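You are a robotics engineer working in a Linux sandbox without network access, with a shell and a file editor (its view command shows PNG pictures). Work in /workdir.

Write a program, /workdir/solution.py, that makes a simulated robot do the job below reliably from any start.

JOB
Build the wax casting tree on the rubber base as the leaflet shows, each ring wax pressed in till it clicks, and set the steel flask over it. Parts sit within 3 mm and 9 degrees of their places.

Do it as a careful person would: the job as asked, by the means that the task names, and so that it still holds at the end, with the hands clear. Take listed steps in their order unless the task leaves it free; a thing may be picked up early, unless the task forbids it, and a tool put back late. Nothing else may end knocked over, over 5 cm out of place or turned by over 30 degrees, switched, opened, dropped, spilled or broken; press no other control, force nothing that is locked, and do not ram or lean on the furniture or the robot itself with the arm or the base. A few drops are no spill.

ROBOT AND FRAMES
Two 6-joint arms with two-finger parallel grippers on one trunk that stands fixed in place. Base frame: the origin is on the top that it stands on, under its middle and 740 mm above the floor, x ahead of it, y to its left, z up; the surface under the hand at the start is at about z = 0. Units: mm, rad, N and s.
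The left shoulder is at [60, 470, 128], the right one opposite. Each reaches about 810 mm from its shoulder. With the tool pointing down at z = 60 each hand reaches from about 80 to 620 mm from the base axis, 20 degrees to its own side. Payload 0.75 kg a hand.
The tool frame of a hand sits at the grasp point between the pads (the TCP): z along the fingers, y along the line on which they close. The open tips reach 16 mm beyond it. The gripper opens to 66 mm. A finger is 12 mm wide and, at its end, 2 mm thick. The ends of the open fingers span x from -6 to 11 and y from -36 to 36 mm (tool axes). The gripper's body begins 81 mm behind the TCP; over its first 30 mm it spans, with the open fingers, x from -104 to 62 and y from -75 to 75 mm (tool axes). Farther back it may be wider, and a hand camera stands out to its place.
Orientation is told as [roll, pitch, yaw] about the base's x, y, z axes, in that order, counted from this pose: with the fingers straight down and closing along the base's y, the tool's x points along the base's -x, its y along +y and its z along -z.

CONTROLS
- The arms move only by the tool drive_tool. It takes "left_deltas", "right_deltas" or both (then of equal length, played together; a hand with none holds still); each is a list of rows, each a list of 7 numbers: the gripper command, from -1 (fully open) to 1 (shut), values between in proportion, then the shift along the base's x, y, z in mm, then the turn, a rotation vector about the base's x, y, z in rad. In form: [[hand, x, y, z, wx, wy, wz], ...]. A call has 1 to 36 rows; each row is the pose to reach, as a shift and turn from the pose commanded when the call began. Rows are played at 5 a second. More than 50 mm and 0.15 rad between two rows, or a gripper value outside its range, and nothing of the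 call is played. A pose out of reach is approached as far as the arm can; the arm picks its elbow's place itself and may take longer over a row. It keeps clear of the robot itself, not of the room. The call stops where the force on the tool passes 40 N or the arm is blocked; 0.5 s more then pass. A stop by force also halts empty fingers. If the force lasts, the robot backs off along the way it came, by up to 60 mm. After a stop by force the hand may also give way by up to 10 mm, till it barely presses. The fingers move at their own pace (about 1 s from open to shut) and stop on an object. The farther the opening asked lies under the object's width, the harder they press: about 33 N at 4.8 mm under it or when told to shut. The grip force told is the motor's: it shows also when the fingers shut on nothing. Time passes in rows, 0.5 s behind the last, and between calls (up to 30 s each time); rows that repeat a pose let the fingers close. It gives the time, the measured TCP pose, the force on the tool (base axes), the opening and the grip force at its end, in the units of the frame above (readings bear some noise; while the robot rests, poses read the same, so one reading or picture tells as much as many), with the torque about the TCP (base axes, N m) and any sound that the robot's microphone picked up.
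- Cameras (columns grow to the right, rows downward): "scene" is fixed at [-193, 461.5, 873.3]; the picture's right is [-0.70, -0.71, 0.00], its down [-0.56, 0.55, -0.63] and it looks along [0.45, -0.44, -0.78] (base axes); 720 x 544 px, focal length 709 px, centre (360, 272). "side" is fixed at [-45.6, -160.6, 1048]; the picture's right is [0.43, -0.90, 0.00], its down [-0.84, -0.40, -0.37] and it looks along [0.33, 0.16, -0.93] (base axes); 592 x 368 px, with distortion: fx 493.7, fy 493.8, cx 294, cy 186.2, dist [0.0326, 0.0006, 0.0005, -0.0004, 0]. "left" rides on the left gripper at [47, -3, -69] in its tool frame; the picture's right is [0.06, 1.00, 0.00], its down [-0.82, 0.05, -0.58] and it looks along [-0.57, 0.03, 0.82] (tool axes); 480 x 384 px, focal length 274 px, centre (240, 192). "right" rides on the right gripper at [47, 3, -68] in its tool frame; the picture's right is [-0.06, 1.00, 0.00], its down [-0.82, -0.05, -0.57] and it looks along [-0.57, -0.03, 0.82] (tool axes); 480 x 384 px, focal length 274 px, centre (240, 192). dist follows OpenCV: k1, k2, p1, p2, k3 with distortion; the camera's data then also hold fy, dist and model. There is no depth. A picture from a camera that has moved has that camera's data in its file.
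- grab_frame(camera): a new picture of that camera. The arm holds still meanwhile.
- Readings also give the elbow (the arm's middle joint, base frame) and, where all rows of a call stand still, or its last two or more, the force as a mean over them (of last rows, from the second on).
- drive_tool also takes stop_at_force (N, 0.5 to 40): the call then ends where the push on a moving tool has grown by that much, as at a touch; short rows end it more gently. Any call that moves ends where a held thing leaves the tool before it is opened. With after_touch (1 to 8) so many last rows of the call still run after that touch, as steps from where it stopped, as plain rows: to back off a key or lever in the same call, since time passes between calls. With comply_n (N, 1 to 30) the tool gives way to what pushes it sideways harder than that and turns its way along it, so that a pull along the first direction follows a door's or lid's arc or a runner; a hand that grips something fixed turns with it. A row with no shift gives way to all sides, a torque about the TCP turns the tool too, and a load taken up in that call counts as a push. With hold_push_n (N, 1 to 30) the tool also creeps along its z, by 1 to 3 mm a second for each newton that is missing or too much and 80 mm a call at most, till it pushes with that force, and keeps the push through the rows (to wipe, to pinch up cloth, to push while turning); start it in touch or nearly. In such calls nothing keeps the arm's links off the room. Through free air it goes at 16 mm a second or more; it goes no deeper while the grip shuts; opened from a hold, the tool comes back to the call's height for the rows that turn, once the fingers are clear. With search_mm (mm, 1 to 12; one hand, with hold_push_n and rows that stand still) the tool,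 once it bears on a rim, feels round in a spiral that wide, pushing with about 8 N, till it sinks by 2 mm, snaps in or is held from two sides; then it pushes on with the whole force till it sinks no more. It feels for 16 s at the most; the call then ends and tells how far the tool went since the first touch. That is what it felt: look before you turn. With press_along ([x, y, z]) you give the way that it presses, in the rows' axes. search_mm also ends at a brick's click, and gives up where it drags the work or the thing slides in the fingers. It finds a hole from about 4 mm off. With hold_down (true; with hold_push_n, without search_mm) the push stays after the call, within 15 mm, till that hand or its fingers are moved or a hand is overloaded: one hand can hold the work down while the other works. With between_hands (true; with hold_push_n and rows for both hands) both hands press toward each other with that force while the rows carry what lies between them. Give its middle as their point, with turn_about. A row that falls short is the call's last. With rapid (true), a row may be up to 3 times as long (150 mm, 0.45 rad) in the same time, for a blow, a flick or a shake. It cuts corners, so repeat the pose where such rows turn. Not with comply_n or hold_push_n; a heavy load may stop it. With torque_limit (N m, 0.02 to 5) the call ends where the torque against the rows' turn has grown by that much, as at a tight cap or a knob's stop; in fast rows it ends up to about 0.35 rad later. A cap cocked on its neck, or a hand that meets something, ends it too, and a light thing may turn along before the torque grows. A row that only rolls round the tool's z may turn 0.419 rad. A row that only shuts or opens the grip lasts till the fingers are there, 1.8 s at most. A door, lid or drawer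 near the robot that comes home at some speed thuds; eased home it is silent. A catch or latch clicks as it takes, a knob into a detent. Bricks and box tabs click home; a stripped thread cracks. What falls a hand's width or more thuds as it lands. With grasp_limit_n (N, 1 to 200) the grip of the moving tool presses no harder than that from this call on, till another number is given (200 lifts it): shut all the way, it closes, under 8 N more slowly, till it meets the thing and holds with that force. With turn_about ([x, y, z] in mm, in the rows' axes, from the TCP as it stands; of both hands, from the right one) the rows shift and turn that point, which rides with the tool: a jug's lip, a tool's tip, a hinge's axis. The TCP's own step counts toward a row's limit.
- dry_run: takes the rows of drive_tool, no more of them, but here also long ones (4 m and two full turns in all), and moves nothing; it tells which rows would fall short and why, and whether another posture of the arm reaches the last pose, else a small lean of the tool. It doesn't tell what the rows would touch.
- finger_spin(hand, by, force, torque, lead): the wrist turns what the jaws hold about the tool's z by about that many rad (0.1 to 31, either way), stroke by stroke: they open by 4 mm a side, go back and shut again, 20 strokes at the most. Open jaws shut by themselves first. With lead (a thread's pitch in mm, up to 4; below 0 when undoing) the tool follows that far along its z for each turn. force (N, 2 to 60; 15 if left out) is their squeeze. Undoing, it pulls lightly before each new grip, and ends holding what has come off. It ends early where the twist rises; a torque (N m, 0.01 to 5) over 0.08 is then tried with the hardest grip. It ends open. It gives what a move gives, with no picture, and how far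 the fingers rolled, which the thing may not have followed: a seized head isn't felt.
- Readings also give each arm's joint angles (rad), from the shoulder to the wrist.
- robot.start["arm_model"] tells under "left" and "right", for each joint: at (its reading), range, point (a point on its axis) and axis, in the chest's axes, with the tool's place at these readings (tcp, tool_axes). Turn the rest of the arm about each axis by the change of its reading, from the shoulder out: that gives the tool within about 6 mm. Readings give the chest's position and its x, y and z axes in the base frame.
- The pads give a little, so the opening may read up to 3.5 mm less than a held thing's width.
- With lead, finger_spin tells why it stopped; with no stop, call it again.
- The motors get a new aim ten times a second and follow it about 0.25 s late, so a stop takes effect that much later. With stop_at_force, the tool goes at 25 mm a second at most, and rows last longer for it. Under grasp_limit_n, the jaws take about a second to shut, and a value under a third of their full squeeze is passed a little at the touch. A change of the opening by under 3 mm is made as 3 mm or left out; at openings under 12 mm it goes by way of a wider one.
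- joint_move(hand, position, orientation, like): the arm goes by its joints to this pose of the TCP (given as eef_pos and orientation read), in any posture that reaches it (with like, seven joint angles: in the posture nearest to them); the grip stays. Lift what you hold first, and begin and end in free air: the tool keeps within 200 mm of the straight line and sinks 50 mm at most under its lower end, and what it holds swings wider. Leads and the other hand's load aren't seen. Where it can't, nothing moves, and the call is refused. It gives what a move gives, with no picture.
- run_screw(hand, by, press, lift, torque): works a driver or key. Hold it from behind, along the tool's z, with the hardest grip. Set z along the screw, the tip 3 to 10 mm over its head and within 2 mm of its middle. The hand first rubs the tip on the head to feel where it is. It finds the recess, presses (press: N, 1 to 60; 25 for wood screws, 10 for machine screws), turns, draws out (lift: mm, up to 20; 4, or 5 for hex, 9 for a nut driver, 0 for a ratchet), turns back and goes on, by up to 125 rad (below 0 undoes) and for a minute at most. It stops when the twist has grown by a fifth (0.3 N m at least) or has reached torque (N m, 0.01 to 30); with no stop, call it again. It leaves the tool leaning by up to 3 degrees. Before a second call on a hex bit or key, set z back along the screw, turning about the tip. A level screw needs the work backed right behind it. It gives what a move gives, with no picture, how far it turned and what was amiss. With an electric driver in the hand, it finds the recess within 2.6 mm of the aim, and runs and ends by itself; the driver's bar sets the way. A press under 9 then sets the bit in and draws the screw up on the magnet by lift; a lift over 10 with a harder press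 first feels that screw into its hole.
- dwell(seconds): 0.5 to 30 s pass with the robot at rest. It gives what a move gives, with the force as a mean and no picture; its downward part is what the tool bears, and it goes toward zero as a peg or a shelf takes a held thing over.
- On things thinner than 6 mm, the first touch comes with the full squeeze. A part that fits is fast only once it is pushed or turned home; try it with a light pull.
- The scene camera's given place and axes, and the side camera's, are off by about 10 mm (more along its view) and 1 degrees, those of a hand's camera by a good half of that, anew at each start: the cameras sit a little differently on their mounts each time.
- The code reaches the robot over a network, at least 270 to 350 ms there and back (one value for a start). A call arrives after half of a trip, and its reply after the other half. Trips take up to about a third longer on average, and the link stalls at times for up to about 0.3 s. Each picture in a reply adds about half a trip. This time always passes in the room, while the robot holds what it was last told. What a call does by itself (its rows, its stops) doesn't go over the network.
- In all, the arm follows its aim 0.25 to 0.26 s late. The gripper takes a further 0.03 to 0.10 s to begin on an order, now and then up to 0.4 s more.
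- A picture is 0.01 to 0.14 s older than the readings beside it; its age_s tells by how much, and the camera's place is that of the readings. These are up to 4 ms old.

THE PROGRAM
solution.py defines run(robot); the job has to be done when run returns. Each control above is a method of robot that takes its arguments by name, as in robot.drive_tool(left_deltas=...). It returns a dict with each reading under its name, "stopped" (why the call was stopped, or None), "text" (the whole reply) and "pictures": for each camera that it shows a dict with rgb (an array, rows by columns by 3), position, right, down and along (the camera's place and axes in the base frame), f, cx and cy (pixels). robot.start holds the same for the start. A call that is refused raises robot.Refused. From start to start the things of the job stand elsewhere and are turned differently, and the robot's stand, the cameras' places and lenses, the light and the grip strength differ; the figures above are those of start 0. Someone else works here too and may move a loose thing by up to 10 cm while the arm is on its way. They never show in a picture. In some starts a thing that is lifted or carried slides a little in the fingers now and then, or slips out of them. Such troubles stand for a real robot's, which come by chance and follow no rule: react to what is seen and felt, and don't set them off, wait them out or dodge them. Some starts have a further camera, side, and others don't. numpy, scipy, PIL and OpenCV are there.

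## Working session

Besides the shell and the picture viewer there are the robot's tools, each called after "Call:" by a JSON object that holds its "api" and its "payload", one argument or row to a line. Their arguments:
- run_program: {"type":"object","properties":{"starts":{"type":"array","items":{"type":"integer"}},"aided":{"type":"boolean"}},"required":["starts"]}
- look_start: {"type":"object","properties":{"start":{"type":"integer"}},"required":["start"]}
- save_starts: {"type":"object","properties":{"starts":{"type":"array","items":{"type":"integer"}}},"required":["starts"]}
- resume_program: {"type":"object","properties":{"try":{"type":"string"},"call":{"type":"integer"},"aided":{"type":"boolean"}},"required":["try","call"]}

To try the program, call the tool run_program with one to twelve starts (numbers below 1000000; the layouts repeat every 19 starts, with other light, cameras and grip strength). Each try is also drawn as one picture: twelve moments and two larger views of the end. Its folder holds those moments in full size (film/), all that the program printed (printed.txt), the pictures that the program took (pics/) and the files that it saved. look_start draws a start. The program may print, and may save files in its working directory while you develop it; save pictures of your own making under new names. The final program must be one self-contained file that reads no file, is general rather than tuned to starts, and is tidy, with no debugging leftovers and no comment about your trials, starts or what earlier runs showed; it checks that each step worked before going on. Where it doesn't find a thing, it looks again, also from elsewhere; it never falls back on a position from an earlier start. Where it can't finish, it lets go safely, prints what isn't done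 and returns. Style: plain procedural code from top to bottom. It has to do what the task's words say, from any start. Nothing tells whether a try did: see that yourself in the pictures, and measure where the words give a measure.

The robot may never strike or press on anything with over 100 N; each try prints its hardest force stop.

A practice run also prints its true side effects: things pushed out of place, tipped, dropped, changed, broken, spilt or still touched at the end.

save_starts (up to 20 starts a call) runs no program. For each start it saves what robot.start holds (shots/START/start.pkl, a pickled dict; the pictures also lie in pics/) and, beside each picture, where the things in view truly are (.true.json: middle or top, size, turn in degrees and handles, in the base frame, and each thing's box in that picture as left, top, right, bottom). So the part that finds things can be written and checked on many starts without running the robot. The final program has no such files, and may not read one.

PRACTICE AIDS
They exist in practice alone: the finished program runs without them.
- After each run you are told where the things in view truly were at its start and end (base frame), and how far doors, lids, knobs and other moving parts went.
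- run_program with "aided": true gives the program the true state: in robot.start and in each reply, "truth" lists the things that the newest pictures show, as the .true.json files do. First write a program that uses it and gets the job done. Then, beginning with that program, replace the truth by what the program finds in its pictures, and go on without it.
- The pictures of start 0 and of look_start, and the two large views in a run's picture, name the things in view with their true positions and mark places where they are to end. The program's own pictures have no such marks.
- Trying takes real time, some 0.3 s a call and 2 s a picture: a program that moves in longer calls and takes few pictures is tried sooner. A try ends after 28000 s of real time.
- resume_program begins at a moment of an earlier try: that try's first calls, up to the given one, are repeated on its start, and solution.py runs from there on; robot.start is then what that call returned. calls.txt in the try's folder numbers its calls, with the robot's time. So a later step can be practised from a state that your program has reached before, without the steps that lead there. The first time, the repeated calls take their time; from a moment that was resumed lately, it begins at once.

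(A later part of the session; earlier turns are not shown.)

View /workdir/pics/m.png

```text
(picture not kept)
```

```bash
cd /workdir && ls && wc -l src/*.py && cat build.py
```

```text
__pycache__
a1.py
a2.py
a3.py
build.py
dv.py
e.py
e50.py
e51.py
e52.py
e53.py
e54.py
e55.py
e56.py
ed.py
k1.py
k2.py
lay.py
lg.sh
lib0.py
ls_truth.py
mont.py
pe.sh
pics
pk.py
pl.py
pla.sh
plot.py
py
res.py
rp.sh
runs
sh2.py
shots
show.py
shw.py
sol.py
solution.py
src
src_040
src_042
src_043
src_044
src_046
src_048
src_ctx2
start0
t1.py
t10.py
t11.py
t12.py
t13.py
t14.py
t15.py
t16.py
t17.py
t18.py
t19.py
t2.py
t20.py
t21.py
t22.py
t23.py
t24.py
t25.py
t26.py
t27.py
t28.py
t29.py
t3.py
t30.py
t31.py
t32.py
t33.py
t34.py
t35.py
t36.py
t37.py
t4.py
t40.py
t41.py
t42.py
t43.py
t44.py
t45.py
t46.py
t47.py
t48.py
t49.py
t5.py
t50.py
t51.py
t52.py
t53.py
t54.py
t55.py
t56.py
t6.py
t7.py
t8.py
t9.py
u1.py
u2.py
u3.py
u4.py
vis0.py
z.py
     8 src/blue.py
    53 src/dev.py
    26 src/drop.py
    24 src/e1.py
    26 src/e2.py
    19 src/e3.py
     3 src/full.py
   264 src/p1.py
   248 src/p2.py
   180 src/p3.py
   246 src/p4.py
   149 src/p5.py
   271 src/p6.py
   393 src/p7.py
   511 src/p8.py
    13 src/resume.py
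    12 src/surv.py
  2446 total
import sys,glob
s=''.join(open(f).read() for f in sorted(glob.glob('/workdir/src/p*.py'))).rstrip()+'\n'
open('/workdir/sol.py','w').write(s)
for extra in sys.argv[1:]: s+='\n\n'+open(f'/workdir/src/{extra}.py').read()
open('/workdir/solution.py','w').write(s)
```

```bash
cd /workdir && diff -r src_048 src | head -400
```

```text
diff -r src_048/dev.py src/dev.py
32c32
<     vars(world).update(_pk.loads(s))
---
>     world.back_wall=735;world.bumps=[];vars(world).update(_pk.loads(s))
diff -r src_048/drop.py src/drop.py
3,4c3
< _todo={96:['blue4s','purple1r'],98:['blue3s','green4s'],99:['rod1r','orange1s','spacer1r'],100:['orange1r','blue1r','green2s'],101:['rod1s','blue2s','purple1s'],
<        102:['spacer1s','green3s'],104:['yellow1s','green1r'],105:['green1s','yellow1r','flask1r']}[_K]
---
> _todo=[['green4s'],['purple1s'],['blue4s','green2s']][_K%3]
23c22
<     if world.robot.n>1200: raise _Stop
---
>     if world.robot.n>1400: raise _Stop
diff -r src_048/p1.py src/p1.py
18c18
< world = Record(robot=None, arms=[], things=[], base=None, astray=[], touched=[])
---
> world = Record(robot=None, arms=[], things=[], base=None, back_wall=None, astray=[], touched=[], bumps=[])
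diff -r src_048/p3.py src/p3.py
108a109,113
> def has_lost_hold(arm):
>     return any(arm.opening < max(thing.width - 3, 1.2) or 'left the tool' in str(arm.reply['stopped'])
>                for thing in load(arm)[:1])
> 
> 
diff -r src_048/p4.py src/p4.py
159,162c159,162
< def find_holders(pics):
<     """The wooden racks and the rod's block, from a map of where the pictures show wood."""
<     cells = np.dstack([*np.mgrid[0:600:2., -500:500:2.], np.full((300, 500), 16.)])
<     votes, views = np.zeros((2, 300, 500))
---
> def wood_share(pics, cells):
>     """For each of these points, the share of the pictures that show wood there."""
>     votes, views = np.zeros((2, *cells.shape[:2]))
>     flask = [(t.shape, t.T, t.colour) for t in world.things if t.kind == 'flask']
165c165
<         shown = in_view(pic, pixels) & (sample(render(pic, fingers(pic)), pixels, cv2.INTER_NEAREST) == 0)
---
>         shown = in_view(pic, pixels) & (sample(render(pic, fingers(pic) + flask), pixels, cv2.INTER_NEAREST) == 0)
167,169d166
<         if any(t.kind == 'flask' for t in world.things):
<             flask = [(t.shape, t.T, t.colour) for t in world.things if t.kind == 'flask']
<             shown *= sample(render(pic, flask), pixels, cv2.INTER_NEAREST) == 0
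171c168,181
<     wood = cv2.morphologyEx((votes > .6 * views + .1).astype(np.uint8), cv2.MORPH_CLOSE, np.ones((15, 15)))
---
>     return votes / (views + .17)
> 
> 
> def find_back_wall(pics):
>     """How far ahead the table ends with its wooden edging; a wall may stand right behind it."""
>     cells = np.dstack([*np.mgrid[520:900:4., -480:480:8.], np.zeros((95, 120))])
>     wood = wood_share(pics, cells).mean(1)
>     return cells[(wood > (wood.min() + wood.max()) / 2).argmax(), 0, 0] + 18
> 
> 
> def find_holders(pics):
>     """The wooden racks and the rod's block, from a map of where the pictures show wood."""
>     cells = np.dstack([*np.mgrid[0:600:2., -500:500:2.], np.full((300, 500), 16.)])
>     wood = cv2.morphologyEx((wood_share(pics, cells) > .6).astype(np.uint8), cv2.MORPH_CLOSE, np.ones((15, 15)))
211a222
>     world.back_wall = find_back_wall(pics)
diff -r src_048/p5.py src/p5.py
33a34,42
> def finger_room(points, opening):
>     """How far the fingers stay from these points of the hand's frame."""
>     x, y, z = points.T
>     y = abs(y) - opening / 2
>     x0, x1, y0, y1 = (np.interp(-z, [-s[4] for s in FINGER], [s[k] for s in FINGER]) for k in range(4))
>     margins = np.c_[np.maximum(x0 - x, x - x1), np.maximum(y0 - y, y - y1), np.maximum(z, -96 - z)]
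>     return outside(margins).min(initial=99)
> 
> 
45,50c54,58
<                    hand[2, 3] + np.minimum(hand[2, :3] * low, hand[2, :3] * high).sum())
<     x, y, z = local.T
<     y = abs(y) - opening / 2
<     x0, x1, y0, y1 = (np.interp(-z, [-s[4] for s in FINGER], [s[k] for s in FINGER]) for k in range(4))
<     margins = np.c_[np.maximum(x0 - x, x - x1), np.maximum(y0 - y, y - y1), np.maximum(z, -96 - z)]
<     return outside(margins).min(initial=99), body
---
>                    hand[2, 3] + np.minimum(hand[2, :3] * low, hand[2, :3] * high).sum(),
>                    world.back_wall - hand[0, 3] - np.maximum(hand[0, :3] * low, hand[0, :3] * high).sum())
>     for T in world.bumps:  # where a hand was stopped on its way, something unseen may stand
>         body = min(body, 11 + norm(diff(hand, T) * [1, 1, 1, 150, 150, 150]) / 6)
>     return finger_room(local, opening), body
104c112,116
<     move(arm, [aim_for(arm, T) for T in poses], 30 if load(arm) else 42)
---
>     try:
>         move(arm, [aim_for(arm, T) for T in poses], 30 if load(arm) else 42)
>     except Trouble:
>         world.bumps += [] if has_lost_hold(arm) else [arm.T, goal]
>         raise
diff -r src_048/p6.py src/p6.py
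15c15
<     return [Record(T=point @ turn(z=yaw) @ turn(y=tilt) @ DOWN @ shift(z=depth), width=width, cost=cost)
---
>     return [Record(T=point @ turn(z=yaw) @ turn(y=tilt) @ DOWN @ shift(z=depth), width=width, cost=cost, skew=shift())
52,62c52,69
<     """More ways to take a fallen ring, at any roll that is clear of stem and head: across it, by wall or by faces."""
<     found, angles = [], np.arange(24) * PI / 12
<     for roll in angles:
<         spin = turn(y=roll)
<         if abs(spin[2, 0]) < (.9 if kind == 'blue' else .6):
<             found += fan(spin, [PI / 2], angles, 21.3, 2, 10 + 6 * abs(spin[2, 0]))
<         if -.8 < spin[2, 0] < (2 if kind == 'blue' else .4):
<             found += fan(spin @ shift(x=9.2), ROUND[3::6], angles[abs(np.sin(angles)) > .7], 4.8, 1.8, 20)
<         if kind == 'blue' or spin[2, 2] < .3:
<             found += fan(spin @ shift(z=3.5), (0, PI), [0], 7.2, 0, 10)
<     return found
---
>     """More ways to take a fallen ring, wherever stem and head leave room: across it, or by its wall, faces or head."""
>     angles, cloud = np.arange(24) * PI / 12, SHAPES[kind].cloud
>     found = [] if kind == 'blue' else fan(shift(z=10), (0, PI), angles, dict(green=9.8, purple=14)[kind], 4.5, 12)
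>     for spin in [turn(y=roll) for roll in angles]:
>         found += fan(spin @ shift(z=9.5), (0, PI), (0, .4, -.4), 7.2, 5.5, 10)
>         for depth, price in ((1.9, 10), (0, 15)):
>             found += fan(spin, [PI / 2], angles, 21.3, .5 + .8 * depth, price + 6 * abs(spin[2, 0]))
>             found += fan(spin @ shift(x=9.2), ROUND[3::6], angles[abs(np.sin(angles)) > .7], 4.8, depth, price + 10)
>     ends = cloud[norm(cloud[:, ::2]) > 11]
>     return [grasp for grasp in found if finger_room(apply(inv(grasp.T), ends), grasp.width) > -.4]
> 
> 
> def skewed(kind, square):
>     """These grasps of a ring, with the fingers also set at it askew; it turns to them as they close."""
>     found = [amended(grasp, T=grasp.T @ turn(x, 0, z), skew=turn(x, 0, z), cost=grasp.cost + 20 * np.hypot(x, z))
>              for grasp in square for x in TILTS[:5 if grasp.width < 8 else 3]
>              for z in TILTS[:5 if 5 < grasp.width < 15 else 1]]
>     return [grasp for grasp in found if finger_room(apply(inv(grasp.T), SHAPES[kind].cloud), grasp.width + 8) > 0]
99c106
< def options(thing, poses, margin, rise, slack=0., fallen=False):
---
> def options(thing, poses, margin, rise, slack=0., more_grasps=()):
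102c109
<     for grasp in grasps(thing.kind) + (odd_grasps(thing.kind) if fallen else []):
---
>     for grasp in [*grasps(thing.kind), *more_grasps]:
119,120c126,127
<     fallen = thing.kind in RINGS and (not thing.rest or thing.rest == 'lying' and slack)
<     ways = options(thing, [thing.T], 12 - 4 * slack, 35, slack, fallen)
---
>     odd = odd_grasps(thing.kind) if thing.kind in RINGS and (not thing.rest or thing.rest == 'lying' and slack) else []
>     ways = options(thing, [thing.T], 12 - 4 * slack, 35, slack, odd if thing.rest else skewed(thing.kind, odd))
148c155,156
<             way.cost += swivel_cost(thing, swivel) + stem_hidden(thing, way.goal, camera) @ [20, 25]
---
>             blind = 90 if way.grasp.width < 15 else 20  # held by its faces, a ring rolls easily
>             way.cost += swivel_cost(thing, swivel) + stem_hidden(thing, way.goal, camera) @ [blind, 25]
diff -r src_048/p7.py src/p7.py
92a93,95
>     unsure = thing.owner and thing.kind in RINGS and thing.clicks < 1 and result.score < .75
>     if unsure and mismatch(pic, thing, result.T) > .12:
>         return False
124c127,128
<         starts = [before @ turn(y=a) for a in (np.arange(-1.2, 1.3, .3) if ring else [0])]
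---
>         steps = ring * (10 if result.wrong > .09 else 4)
>         starts = [before @ turn(y=.3 * k) for k in range(-steps, steps + 1)]
191a196,197
>         if min(clearance(arm, view, 66, surroundings(view[:2, 3], *load(arm), *world.astray))) < 14:
>             continue
diff -r src_048/p8.py src/p8.py
56c56
<     thing.T = thing.gripped = nudge(np.eye(4), offset) @ inv(way.grasp.T)
---
>     thing.T = thing.gripped = nudge(np.eye(4), offset) @ way.grasp.skew @ inv(way.grasp.T)
206,207c206,207
< def feel_socket(arm, ring, runner, seat, start):
<     """Lowers a ring's stem into a runner's socket; tells whether it went in.
---
> def feel_socket(arm, ring, runner, seat, start, play):
>     """Lowers a ring's stem into a runner's socket; tells whether it shows in there, within play of the middle.
228c228
<             return True
---
>             return norm(tip[:2]) < play
264c264
<             if feel_socket(arm, thing, guide, seat, hand(0, 1.6 * probe)):
---
>             if feel_socket(arm, thing, guide, seat, hand(0, 1.6 * probe), 1.6 + 2.2 * norm(probe)):
280c280,281
<     way, S, remainder = plan_twist(ring, home(ring.owner, ring.seat))
---
>     parent, seat = ring.owner, ring.seat
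>     way, S, remainder = plan_twist(ring, home(parent, seat))
282c283,284
<     ring.T, height = ring.T @ S, way.arm.T[2, 3] - .5
---
>     ring.T = ring.T @ S
>     arm, height, gripped = way.arm, way.arm.T[2, 3] - .5, inv(way.arm.T) @ place(ring)
284,285c286,287
<         watch(way.arm, ring)
<         error = diff(home(ring.owner, ring.seat) @ turn(z=-remainder), place(ring)) * [1, 1, 0, 0, 0, 1]
---
>         watch(arm, ring)
>         error = diff(home(parent, seat) @ turn(z=-remainder), place(ring)) * [1, 1, 0, 0, 0, 1]
289,292c291,299
<         grip, error[2] = inv(place(ring)) @ way.arm.T, height - way.arm.T[2, 3]
<         steer(way.arm, nudge(place(ring), error) @ grip, 2, free=False)
<         ring.T = ring.seat @ turn(z=yaw_of(inv(place(ring.owner)) @ way.arm.T @ inv(grip)))
<     let_go(way.arm, ring, ring.owner)
---
>         grip, error[2] = inv(place(ring)) @ arm.T, height - arm.T[2, 3]
>         steer(arm, nudge(place(ring), error) @ grip, 2, free=False)
>         if ring.clicks < 1 and arm.T[2, 3] > height + 3.5:  # drawn out of its socket
>             log('DRAWN OUT')
>             vars(ring).update(owner=arm, T=gripped, gripped=gripped)
>             lift(arm, 20)
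>             return insert(arm, ring, parent, seat)
>         ring.T = seat @ turn(z=yaw_of(inv(place(parent)) @ arm.T @ inv(grip)))
>     let_go(arm, ring, parent)
446,449c453,456
<         for thing in load(arm)[:1]:
<             if arm.opening < max(thing.width - 3, 1.2) or 'left the tool' in str(arm.reply['stopped']):
<                 put(thing, place(thing), None)
<                 mark_astray(thing)
---
>         if has_lost_hold(arm):
>             thing = load(arm)[0]
>             put(thing, place(thing), None)
>             mark_astray(thing)
```

```bash
cd /workdir && cat src/p1.py src/p2.py
```

```text
"""Builds the wax casting tree on the rubber base and sets the flask over it.

Each part has a 3D model whose outline is fitted to the hand cameras' pictures.
A survey of the table finds the parts and calibrates both arms. Then the parts
are fetched in the leaflet's order, lined up by sight, seated and checked.
Units are mm, rad and N. Poses are 4 x 4 matrices in the base frame. A hand's
frame has the tool's axes and its origin midway between the fingertips.
"""
from types import SimpleNamespace as Record

import cv2
import numpy as np
from scipy.spatial import cKDTree
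from scipy.spatial.transform import Rotation

PI = np.pi
UP = np.array([0., 0., 1.])
world = Record(robot=None, arms=[], things=[], base=None, back_wall=None, astray=[], touched=[], bumps=[])


class Trouble(Exception):
    """A step did not work as planned."""


class NoWay(Trouble):
    """No clear way leads to a pose."""


# ---------------------------------------------------------------- poses

def pose(R=np.eye(3), p=(0, 0, 0)):
    T = np.eye(4)
    T[:3, :3], T[:3, 3] = R, p
    return T


def turn(x=0., y=0., z=0.):
    return pose(cv2.Rodrigues(np.array([x, y, z], float))[0])


def shift(x=0., y=0., z=0.):
    return pose(p=(x, y, z))


def inv(T):
    return pose(T[:3, :3].T, -T[:3, 3] @ T[:3, :3])


def apply(T, points):
    return np.asarray(points) @ T[:3, :3].T + T[:3, 3]


def nudge(T, d):
    """T shifted by d[:3] and turned about its own origin by d[3:6]."""
    return pose(turn(*d[3:6])[:3, :3] @ T[:3, :3], T[:3, 3] + d[:3])


def diff(A, B):
    """The nudge that takes B to A."""
    return np.r_[A[:3, 3] - B[:3, 3], Rotation.from_matrix(A[:3, :3] @ B[:3, :3].T).as_rotvec()]


def norm(v):
    return np.linalg.norm(v, axis=-1)


def amended(record, **changes):
    return Record(**{**vars(record), **changes})


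def first(row):
    return row[0]


def apart(A, B):
    return norm(A[:2, 3] - B[:2, 3])


def yaw_of(T):
    return np.arctan2(T[1, 0], T[0, 0])


def on_table(x, y, yaw=0.):
    return shift(x, y) @ turn(z=yaw)


def upright(T):
    return shift(*T[:3, 3]) @ turn(z=yaw_of(T))


def trust(sigmas, frame=np.eye(4), T=None):
    """Information matrix of a pose T that may shift along and turn about the frame's axes by so much."""
    A = np.kron(np.eye(2), frame[:3, :3].T)
    if T is not None:
        A[:3, 3:] = np.cross(frame[:3, 3] - T[:3, 3], frame[:3, :3].T)
    return A.T @ np.diag(np.asarray(sigmas, float) ** -2) @ A


# ---------------------------------------------------------------- shapes

def circle(count):
    a = np.arange(count) * 2 * PI / count
    return np.c_[np.cos(a), np.sin(a), 0 * a]


def grid(x0, x1, y0, y1, step):
    return np.mgrid[x0:x1 + 1e-6:step, y0:y1 + 1e-6:step].reshape(2, -1).T


def subdivide(rows, step):
    out = []
    for a, b in zip(rows, rows[1:]):
        n = max(1, int(np.ceil(norm(b - a).max() / step)))
        out += [a + (b - a) * k / n for k in range(n)]
    return np.array(out + [rows[-1]])


def loft(loops, step=7):
    """Outward-facing quads that join a series of closed loops."""
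    G = np.asarray(loops, float)
    G = subdivide(subdivide(np.concatenate([G, G[:, :1]], 1), step).swapaxes(0, 1), step)
    Q = np.stack([G[:-1, :-1], G[1:, :-1], G[1:, 1:], G[:-1, 1:]], 2).reshape(-1, 4, 3)
    volume = (np.cross(Q[:, 2] - Q[:, 0], Q[:, 3] - Q[:, 1]) * Q.mean(1)).sum()
    return Q if volume > 0 else Q[:, ::-1]


def lathe(profile, sides=24):
    """A profile of (radius, z) spun about z; four sides give a square bar."""
    a = (np.arange(sides) + .5) * 2 * PI / sides
    k = 2 ** .5 if sides == 4 else 1 + (PI / sides) ** 2 / 5
    return loft([np.c_[r * k * np.cos(a), r * k * np.sin(a), np.full(sides, z)] for r, z in profile])


def stack(sections, step=7):
    """A solid through rectangles given as (x0, x1, y0, y1, z)."""
    L = [np.array([[a, c, z], [b, c, z], [b, d, z], [a, d, z]], float) for a, b, c, d, z in sections]
    return loft([L[0] * 0 + L[0].mean(0)] + L + [L[-1] * 0 + L[-1].mean(0)], step)


def box(x0, x1, y0, y1, z0, z1):
    return stack([(x0, x1, y0, y1, z0), (x0, x1, y0, y1, z1)])


def tube(r0, r1, z0, z1, bevel=0.):
    b = max(bevel, .01)
    return [(r0, z0), (r1 - b, z0), (r1, z0 + b), (r1, z1 - b), (r1 - b, z1), (r0, z1), (r0, z0)]


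def mesh(*solids, dots=2):
    """Faces of the solids, a cloud of points on them, and points along their convex edges with both faces' normals."""
    normals, edges = [], []
    for Q in solids:
        N = np.cross(Q[:, 2] - Q[:, 0], Q[:, 3] - Q[:, 1])
        N /= norm(N)[:, None]
        normals.append(N)
        A, B = Q.reshape(-1, 3), np.roll(Q, -1, 1).reshape(-1, 3)
        real = norm(B - A) > 1e-6
        A, B, N = A[real], B[real], np.repeat(N, 4, 0)[real]
        i, j = cKDTree(A + B).query_pairs(1e-5, output_type='ndarray').T
        convex = (np.cross(N[i], N[j]) * (B - A)[i]).sum(1) > .01 * norm(B - A)[i]
        for a, b, n1, n2 in zip(A[i[convex]], B[i[convex]], N[i[convex]], N[j[convex]]):
            n = int(np.ceil(norm(b - a) / 1.5))
            edges += [(a + (b - a) * (k + .5) / n, (b - a) / n, n1, n2) for k in range(n)]
    quads = np.concatenate(solids)
    corners = np.linspace(*np.linspace(quads[:, :2], quads[:, :1:-1], dots).transpose(2, 0, 1, 3), dots).reshape(-1, 3)
    cloud = corners[np.unique((corners / 2.5).round(), axis=0, return_index=True)[1]]
    low, high = corners.min(0), corners.max(0)
    return Record(quads=quads, normals=np.concatenate(normals), centres=quads.mean(1), edges=np.array(edges),
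                  cloud=cloud, middle=(low + high) / 2, radius=norm(corners - (low + high) / 2).max())


def ring_mesh(*head):
    """A ring in the xz plane about its origin, with its stem along -z."""
    band = apply(turn(x=PI / 2), lathe(tube(8.5, 10.52, -3.55, 3.55, .5), 40))
    stem = lathe([(0, -STEM_TIP), (1.5, -STEM_TIP), (2, 2.5 - STEM_TIP), (2, -COLLAR), (3.6, -COLLAR),
                  (3.6, -11.7), (2.6, -11.7), (2.6, -10.2), (0, -10.2)], 16)
    return mesh(band, stem, *head)


def runner_mesh():
    branch = [box(7.5, 23.3, -2.9, 2.9, .8, 5.95),
              lathe([(0, 0), (5.12, 0), (5.12, 11.95), (0, 11.95)]) + [BRANCH, 0, 0]]
    return mesh(lathe(tube(4.3, 8.27, 0, 11.95, .55), 4),
                *[apply(quarter, solid) for solid in branch for quarter in QUARTERS])


QUARTERS = [turn(z=k * PI / 2) for k in range(4)]
BRANCH = 27.5      # from a runner's middle to its sockets
COLLAR = 13.7      # from a ring's middle to the collar that seats on a socket
STEM_TIP = 20.7    # from a ring's middle to the end of its stem
FINGER = [(-4.9, 4.9, 0, 1.9, 0), (-28.6, 17.8, 6.6, 30.6, -65), (-32, 25, 7.8, 31, -77), (-32, 25, 9, 31, -96)]
SHAPES = dict(
    base=mesh(lathe([(0, 0), (52.4, 0), (52.4, 15.8), (51.7, 16.5), (48, 16.5), (47, 5), (14, 5), (10, 22),
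                     (0, 22)], 64)),
    rod=mesh(box(-4, 4, -4, 4, 0, 76)),
    runner=runner_mesh(),
    spacer=mesh(lathe(tube(6, 8.9, 0, 34, .2), 32)),
    blue=ring_mesh(),
    green=ring_mesh(box(-6.5, 6.5, -4.9, 4.9, 8.7, 12)),
    purple=ring_mesh(lathe([(0, 8.3), (5.3, 8.3), (7.25, 10.55), (6, 13.95), (0, 13.95)])),
    flask=mesh(lathe(tube(42.8, 44.9, 0, 120), 64)),
    rack=mesh(box(-15.7, 15.7, -110, 110, 0, 16.3), dots=4),
    block=mesh(box(-19.7, 19.7, -24.7, 24.7, 0, 23.7), dots=4),
    leaflet=mesh(stack([(0, 193, -210, 210, 0), (134, 136, -210, 210, 265)], 14)),
    post=mesh(lathe([(0, 0), (52, 0), (52, 45), (40, 75), (28, 110), (0, 110)]),
              apply(shift(z=40) @ turn(y=-.3), lathe([(0, 60), (30, 60), (45, 200), (45, 450), (0, 450)]))),
    pedestal=mesh(lathe([(0, 0), (124, 0), (124, 26), (112, 98), (65, 100), (65, 150), (0, 150)])),
    finger=mesh(stack(FINGER)),
    thumb=mesh(stack([(a, b, -d, -c, z) for a, b, c, d, z in FINGER])))

# The ways that each kind of thing rests: its pose over a spot of the table,
# and the turn about the vertical after which it looks the same (0: any turn).
RESTS = dict(
    base=dict(upright=(shift(), 0)),
    flask=dict(upright=(shift(), 0)),
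    rod=dict(racked=(shift(z=4), PI / 2), upright=(shift(), PI / 2), lying=(shift(0, 38, 4) @ turn(x=PI / 2), PI)),
    runner=dict(upright=(shift(), PI / 2), inverted=(shift(z=12) @ turn(x=PI), PI / 2)),
    spacer=dict(upright=(shift(), 0), lying=(shift(0, 17, 9) @ turn(x=PI / 2), PI)),
    blue=dict(racked=(shift(z=16 + COLLAR), PI), lying=(shift(z=4) @ turn(x=PI / 2), 2 * PI)),
    green=dict(lying=(shift(z=4.5) @ turn(x=1.52), 2 * PI)),
    purple=dict(lying=(shift(z=5.4) @ turn(x=1.43), 2 * PI)))
KINDS = dict(black=['base'], red=['rod', 'spacer'], orange=['runner'], yellow=['runner'],
             blue=['blue'], green=['green'], purple=['purple'])


def new_thing(kind, colour, T, rest=None):
    """A thing's pose T counts from its owner: the table (None), another thing or an arm."""
    return Record(kind=kind, colour=colour, shape=SHAPES[kind], T=T, rest=rest, owner=None, seat=None,
                  host=None, clicks=0, presses=0, tried=[])


def title(thing):
    return f'{thing.colour} {"ring" if thing.kind == thing.colour else thing.kind}'


def place(thing):
    return thing.T if thing.owner is None else place(thing.owner) @ thing.T


def put(thing, T, owner):
    thing.T, thing.owner = (T if owner is None else inv(place(owner)) @ T), owner


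def all_but(*things):
    return [t for t in world.things if not any(t is u for u in things)]


def part(kind, colour):
    return next(t for t in world.things if (t.kind, t.colour) == (kind, colour))


def loose(kind, colour):
    return [t for t in world.things if (t.kind, t.colour) == (kind, colour) and t.owner is None]


def load(owner):
    """All that an arm holds, or that is mounted on a thing."""
    return [u for t in world.things if t.owner is owner for u in [t] + load(t)]


def tree():
    return [world.base] + load(world.base)


# ---------------------------------------------------------------- pictures

HUES = dict(red=(-20, 10), orange=(10, 24), wood=(24, 39), yellow=(39, 60), green=(110, 165),
            blue=(205, 245), purple=(255, 305))


def colour_cast(rgb):
    pixels = rgb[::4, ::4].reshape(-1, 3).astype(float)
    grey = pixels[(pixels.min(1) > 60) & (np.ptp(pixels, axis=1) < .3 * pixels.max(1))]
    return np.median(grey / grey.mean(1, keepdims=True), 0) if len(grey) else np.ones(3)


def develop(pic):
    """Adds brightness, colour and a soft mask for each colour of thing to a picture."""
    image = (pic.rgb / pic.arm.cast).astype(np.float32)
    ycc = cv2.cvtColor(image, cv2.COLOR_RGB2YCrCb)
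    pic.luma, pic.chroma = ycc[..., 0].copy(), ycc[..., 1:].copy()
    hue, sat, value = cv2.split(cv2.cvtColor(cv2.GaussianBlur(image, (0, 0), .7), cv2.COLOR_RGB2HSV))
    hue = (hue + 30) % 360 - 30
    vivid = np.clip((sat * value - 4) / (value * .11 + 4) - .5, 0, 1)
    pic.masks = {name: vivid * ((hue > a) & (hue <= b)) for name, (a, b) in HUES.items()}
    pic.masks['black'] = (1 - vivid) * np.clip((88 - pic.luma) / 16, 0, 1)
    return pic


def project(pic, points):
    P = (points - pic.T[:3, 3]) @ pic.T[:3, :3]
    return P[..., :2] / np.maximum(P[..., 2:], 1) * pic.f + pic.centre


def ray(pic, pixel):
    return pic.T[:3, :3] @ np.r_[(pixel - pic.centre) / pic.f, 1]


def ground(pic, pixel, z):
    """The point at height z that a pixel shows."""
    way = ray(pic, pixel)
    return pic.T[:3, 3] + way * (z - pic.T[2, 3]) / min(way[2], -.05)


def in_view(pic, pixels, border=4):
    return ((pixels > border) & (pixels < np.array(pic.rgb.shape[1::-1]) - 1 - border)).all(-1)


def sample(image, pixels, mode=cv2.INTER_LINEAR):
    return cv2.remap(image, pixels.astype(np.float32), None, mode, borderMode=cv2.BORDER_REPLICATE)


def grow(mask, size):
    return cv2.dilate(mask.astype(np.uint8), np.ones((size, size)))


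def fingers(pic):
    return [(SHAPES['finger'], pic.hand @ shift(y=pic.opening / 2), 'black'),
            (SHAPES['thumb'], pic.hand @ shift(y=-pic.opening / 2), 'black')]


def render(pic, items):
    """A picture of the (shape, pose, colour) items in which a pixel holds its item's number."""
    labels = np.zeros(pic.rgb.shape[:2], np.uint8)
    faces, numbers = [], []
    for k, (shape, T, _) in enumerate(items):
        eye = apply(inv(T), pic.T[:3, 3])
        quads = apply(T, shape.quads[(shape.normals * (shape.centres - eye)).sum(1) < 0])
        faces.append(quads[((quads - pic.T[:3, 3]) @ pic.T[:3, 2]).min(1) > 4])
        numbers += [k + 1] * len(faces[-1])
    faces = np.concatenate(faces)
    corners = (project(pic, faces) * 16).round().astype(np.int32)
    for k in np.argsort(-norm(faces.mean(1) - pic.T[:3, 3])):
        cv2.fillConvexPoly(labels, corners[k], numbers[k], 8, 4)
    return labels


def neighbours(pic, group):
    """The fingers, and the other things that may overlap the group in the picture."""
    def cone(thing):
        way = apply(place(thing), thing.shape.middle) - pic.T[:3, 3]
        return way / norm(way), np.arcsin(min(1, thing.shape.radius / norm(way)))
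    cones = [cone(t) for t in group]
    items = fingers(pic)
    for thing in all_but(*group):
        way, width = cone(thing)
        if thing.colour and any(way @ w > np.cos(width + a) for w, a in cones):
            items.append((thing.shape, place(thing), thing.colour))
    return items


def outline(pic, items, k, labels):
    """Points of item k's visible outline, with outward normals and lengths in the picture."""
    shape, T, colour = items[k]
    point, along, n1, n2 = shape.edges.swapaxes(0, 1)
    view = point - apply(inv(T), pic.T[:3, 3])
    side = (n1 * view).sum(1)
    top = (point[:, 2] > 119.9) & (colour == 'steel')
    rim = top & (norm(point[:, :2]) < 44)  # of the flask's rim, the inner edge shows best
    keep = (side * (n2 * view).sum(1) < 0) & ~top | rim
    keep[keep] = in_view(pic, project(pic, apply(T, point[keep])))
    points = apply(T, point[keep])
    if not keep.any():
        return points, np.zeros((0, 2)), np.zeros(0)
    pixels = project(pic, points)
    step = project(pic, apply(T, (point + along)[keep])) - pixels
    length = norm(step) + 1e-9
    normal = step[:, ::-1] * [1, -1] * (np.sign(side[keep]) / length)[:, None]
    seen = sample(labels, pixels[:, None] + normal[:, None] * np.array([[-.7], [2], [3.5]]), cv2.INTER_NEAREST)
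    alike = np.array([False] + [c == colour for _, _, c in items])
    good = (seen[:, 0] == k + 1) & (rim[keep] | ~alike[seen[:, 1:]].any(1))
    return points[good], normal[good], np.minimum(length[good], 6)


def find_edges(pic, colour, pixels, normal, reach):
    """Where along each normal this colour ends, and whether such an edge shows."""
    s = np.arange(-reach - 3, reach + 3.1, .5)
    lines = pixels[:, None] + normal[:, None] * s[:, None]
    luma = sample(pic.luma, lines)
    slope = luma[:, 8:-4] - luma[:, 4:-8]
    if colour == 'steel':
        slope, weight = abs(slope), .5
    elif colour == 'black':
        weight = .3 * np.clip((145 - luma[:, 2:-10]) / 45, 0, 1)
    else:
        mask = sample(pic.masks[colour], lines)
        chroma = sample(pic.chroma, lines) * (100 / (cv2.GaussianBlur(luma, (0, 1), 2.2) + 15))[..., None] ** .3
        slope = np.hypot(norm(chroma[:, 8:-4] - chroma[:, 4:-8]), .55 * slope)
        shaded = .15 * (luma[:, 2:-10] < 35) * (reach < 4)  # in deep shade, a face shows no colour
        weight = np.maximum.reduce([mask[:, :-12], mask[:, 4:-8], shaded]) * (1 - .9 * mask[:, 11:-1])
    s = s[7:-7]
    a, b, c = slope[:, :-2], slope[:, 1:-1], slope[:, 2:]
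    merit = (slope * weight)[:, 1:-1] * np.exp(-.5 * (s / reach) ** 2) * ((b >= a) & (b > c))
    best = np.arange(len(pixels)), merit.argmax(1)
    offset = s[best[1]] + np.clip(.25 * (a - c)[best] / np.minimum((a - 2 * b + c)[best], -1e-6), -.5, .5)
    return pixels + normal * offset[:, None], merit[best] > 1.5


def slide_onto(pic, items, count, reach):
    """The picture shift that lays the first items best on their colours."""
    labels = render(pic, items)
    x, y, w, h = cv2.boundingRect(((labels > 0) & (labels <= count)).astype(np.uint8))
    if w == 0:
        return np.zeros(2)
    clear = render(pic, fingers(pic)) == 0
    grid = np.arange(-reach, reach + 1)
    merit = -.02 * (grid[:, None] ** 2 + grid ** 2)
    for colour in {c for _, _, c in items[:count]} - {'steel'}:
        own = np.isin(labels[y:y + h, x:x + w], [k + 1 for k in range(count) if items[k][2] == colour])
        mask = np.pad((pic.masks[colour] - .4) * clear, reach)[y:y + h + 2 * reach, x:x + w + 2 * reach]
        merit = merit + cv2.matchTemplate(mask, own.astype(np.float32), cv2.TM_CCORR)
    return np.array(cv2.minMaxLoc(merit)[3], float) - reach


def fit(pic, group, prior, slide=0, reaches=(6, 4, 2), anchor=None, start=None):
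    """Fits things that move as one to a picture, giving a new pose of the first of them.

    prior tells how well the anchor (by default the present pose) is known.
    The score is the share of the visible outline that lies on edges.
    """
    T = place(group[0])
    anchor = T if anchor is None else anchor
    members = [(t.shape, inv(T) @ place(t), t.colour) for t in group]
    others, T = neighbours(pic, group), T if start is None else start
    result, blur = Record(T=T, score=0., length=0., info=np.zeros((6, 6))), 0.
    if slide:
        middle = apply(T, group[0].shape.middle)
        pixel = project(pic, middle)
        moved = slide_onto(pic, [(s, T @ G, c) for s, G, c in members] + others, len(group), slide)
        J = (project(pic, middle + np.eye(3)) - pixel).T
        T = shift(*np.linalg.solve(J.T @ J + prior[:3, :3] * .01, J.T @ moved)) @ T
    for reach in reaches:
        items = [(s, T @ G, c) for s, G, c in members] + others
        labels = render(pic, items)
        rows = []
        for k, thing in enumerate(group):
            points, normal, length = outline(pic, items, k, labels)
            if len(points):
                rows.append((apply(inv(T), points), normal, length,
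                             *find_edges(pic, thing.colour, project(pic, points), normal, reach)))
        if not rows:
            return result
        local, normal, length, edge, found = (np.concatenate(column) for column in zip(*rows))
        for _ in range(4):
            points = apply(T, local)
            P = apply(inv(pic.T), points)
            miss = ((edge - project(pic, points)) * normal).sum(1)
            slope = (np.c_[normal, -(normal * P[:, :2]).sum(1) / P[:, 2]] * pic.f / P[:, 2:]) @ pic.T[:3, :3].T
            J = np.c_[slope, np.cross(points - T[:3, 3], slope)]
            weight = found * length / 8 / (1 + ((miss - blur) / (.3 + reach / 3)) ** 2) ** 2
            share = weight / (weight.sum() + 16)  # blur moves all edges in or out alike
            blur, gain = share @ miss, (J - share @ J).T * weight
            info = gain @ J
            T = nudge(T, np.linalg.solve(info + prior, gain @ miss - prior @ diff(T, anchor)))
        result = Record(T=T, score=length @ (found & (abs(miss) < 1.2)) / length.sum(), length=length.sum(), info=info)
    return result


def recognise(pic, colour, blob, slack):
    """The resting thing that best explains a blob of colour, or None."""
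    pixel = np.argwhere(blob).mean(0)[::-1]
    guesses = []
    for kind in KINDS[colour]:
        for rest, (lie, period) in RESTS[kind].items():
            shape, tried = SHAPES[kind], []
            for yaw in np.arange(0, period, PI / 10) if period else [0]:
                T = turn(z=yaw) @ lie
                middle = apply(T, shape.middle)
                T = shift(*(ground(pic, pixel, middle[2]) - middle)) @ T
                holders = [(t.shape, t.T, t.colour) for t in world.things
                           if rest == 'racked' and t.colour == 'wood' and apart(t.T, T) < t.shape.radius]
                drawn = cv2.findNonZero((render(pic, [(shape, T, colour)] + holders) == 1).astype(np.uint8))
                if drawn is None or not .3 < blob.sum() / len(drawn) < 2.5:
                    continue
                centre = drawn[:, 0].mean(0)
                moved = np.clip((drawn[:, 0] + pixel - centre).round().astype(int), 0, np.array(blob.shape[::-1]) - 1)
                common = blob[moved[:, 1], moved[:, 0]].sum()
                T = shift(*(ground(pic, pixel, middle[2]) - ground(pic, centre, middle[2]))) @ T
                tried.append((common / (len(drawn) + blob.sum() - common), new_thing(kind, colour, T, rest)))
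            guesses += sorted(tried, key=lambda g: -g[0])[:3 if period > PI else 1]
    best = None
    for overlap, thing in guesses:
        if overlap > max(.4, max(g[0] for g in guesses) - .2):
            thing.fit = fit(pic, [thing], trust([10, 10, slack, slack / 250, slack / 250, .3]), reaches=(6, 4, 3, 2))
            thing.T = thing.fit.T
            drawn = render(pic, [(thing.shape, thing.T, colour)] + neighbours(pic, [thing])) == 1
            thing.merit = (thing.fit.score + (drawn & blob).sum() / (drawn | blob).sum()) / 2
            if thing.merit > (best.merit if best else .62):
                best = thing
    return best


def detect(pic, colour, slack=2.):
    """The things of a colour that rest in full view, apart from the known ones."""
    known = [(t.shape, place(t), t.colour) for t in world.things if t.colour == colour or t.kind == 'leaflet']
    labels = render(pic, fingers(pic) + known)
    hidden = grow(np.isin(labels, (1, 2)), 5) > 0
    hidden[[0, -1]] = hidden[:, [0, -1]] = True
    taken = grow(labels > 2, 7) > 0
    mask = (pic.masks[colour] > .5).astype(np.uint8)
    mask = cv2.morphologyEx(mask, cv2.MORPH_OPEN if colour == 'black' else cv2.MORPH_CLOSE, np.ones((3, 3)))
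    count, blobs, stats, centres = cv2.connectedComponentsWithStats(mask)
    found = []
    for k in range(1, count):
        x, y, _ = ground(pic, centres[k], 5)
        if stats[k, 4] > 40 and -120 < x < 680 and abs(y) < 600 and norm([x, y, 0] - pic.T[:3, 3]) < 560:
            blob = blobs == k
            if hidden[blob].sum() < .3 * stats[k, 4] ** .5 and taken[blob].mean() < .5:
                found.append(recognise(pic, colour, blob, slack))
    return [thing for thing in found if thing]
```

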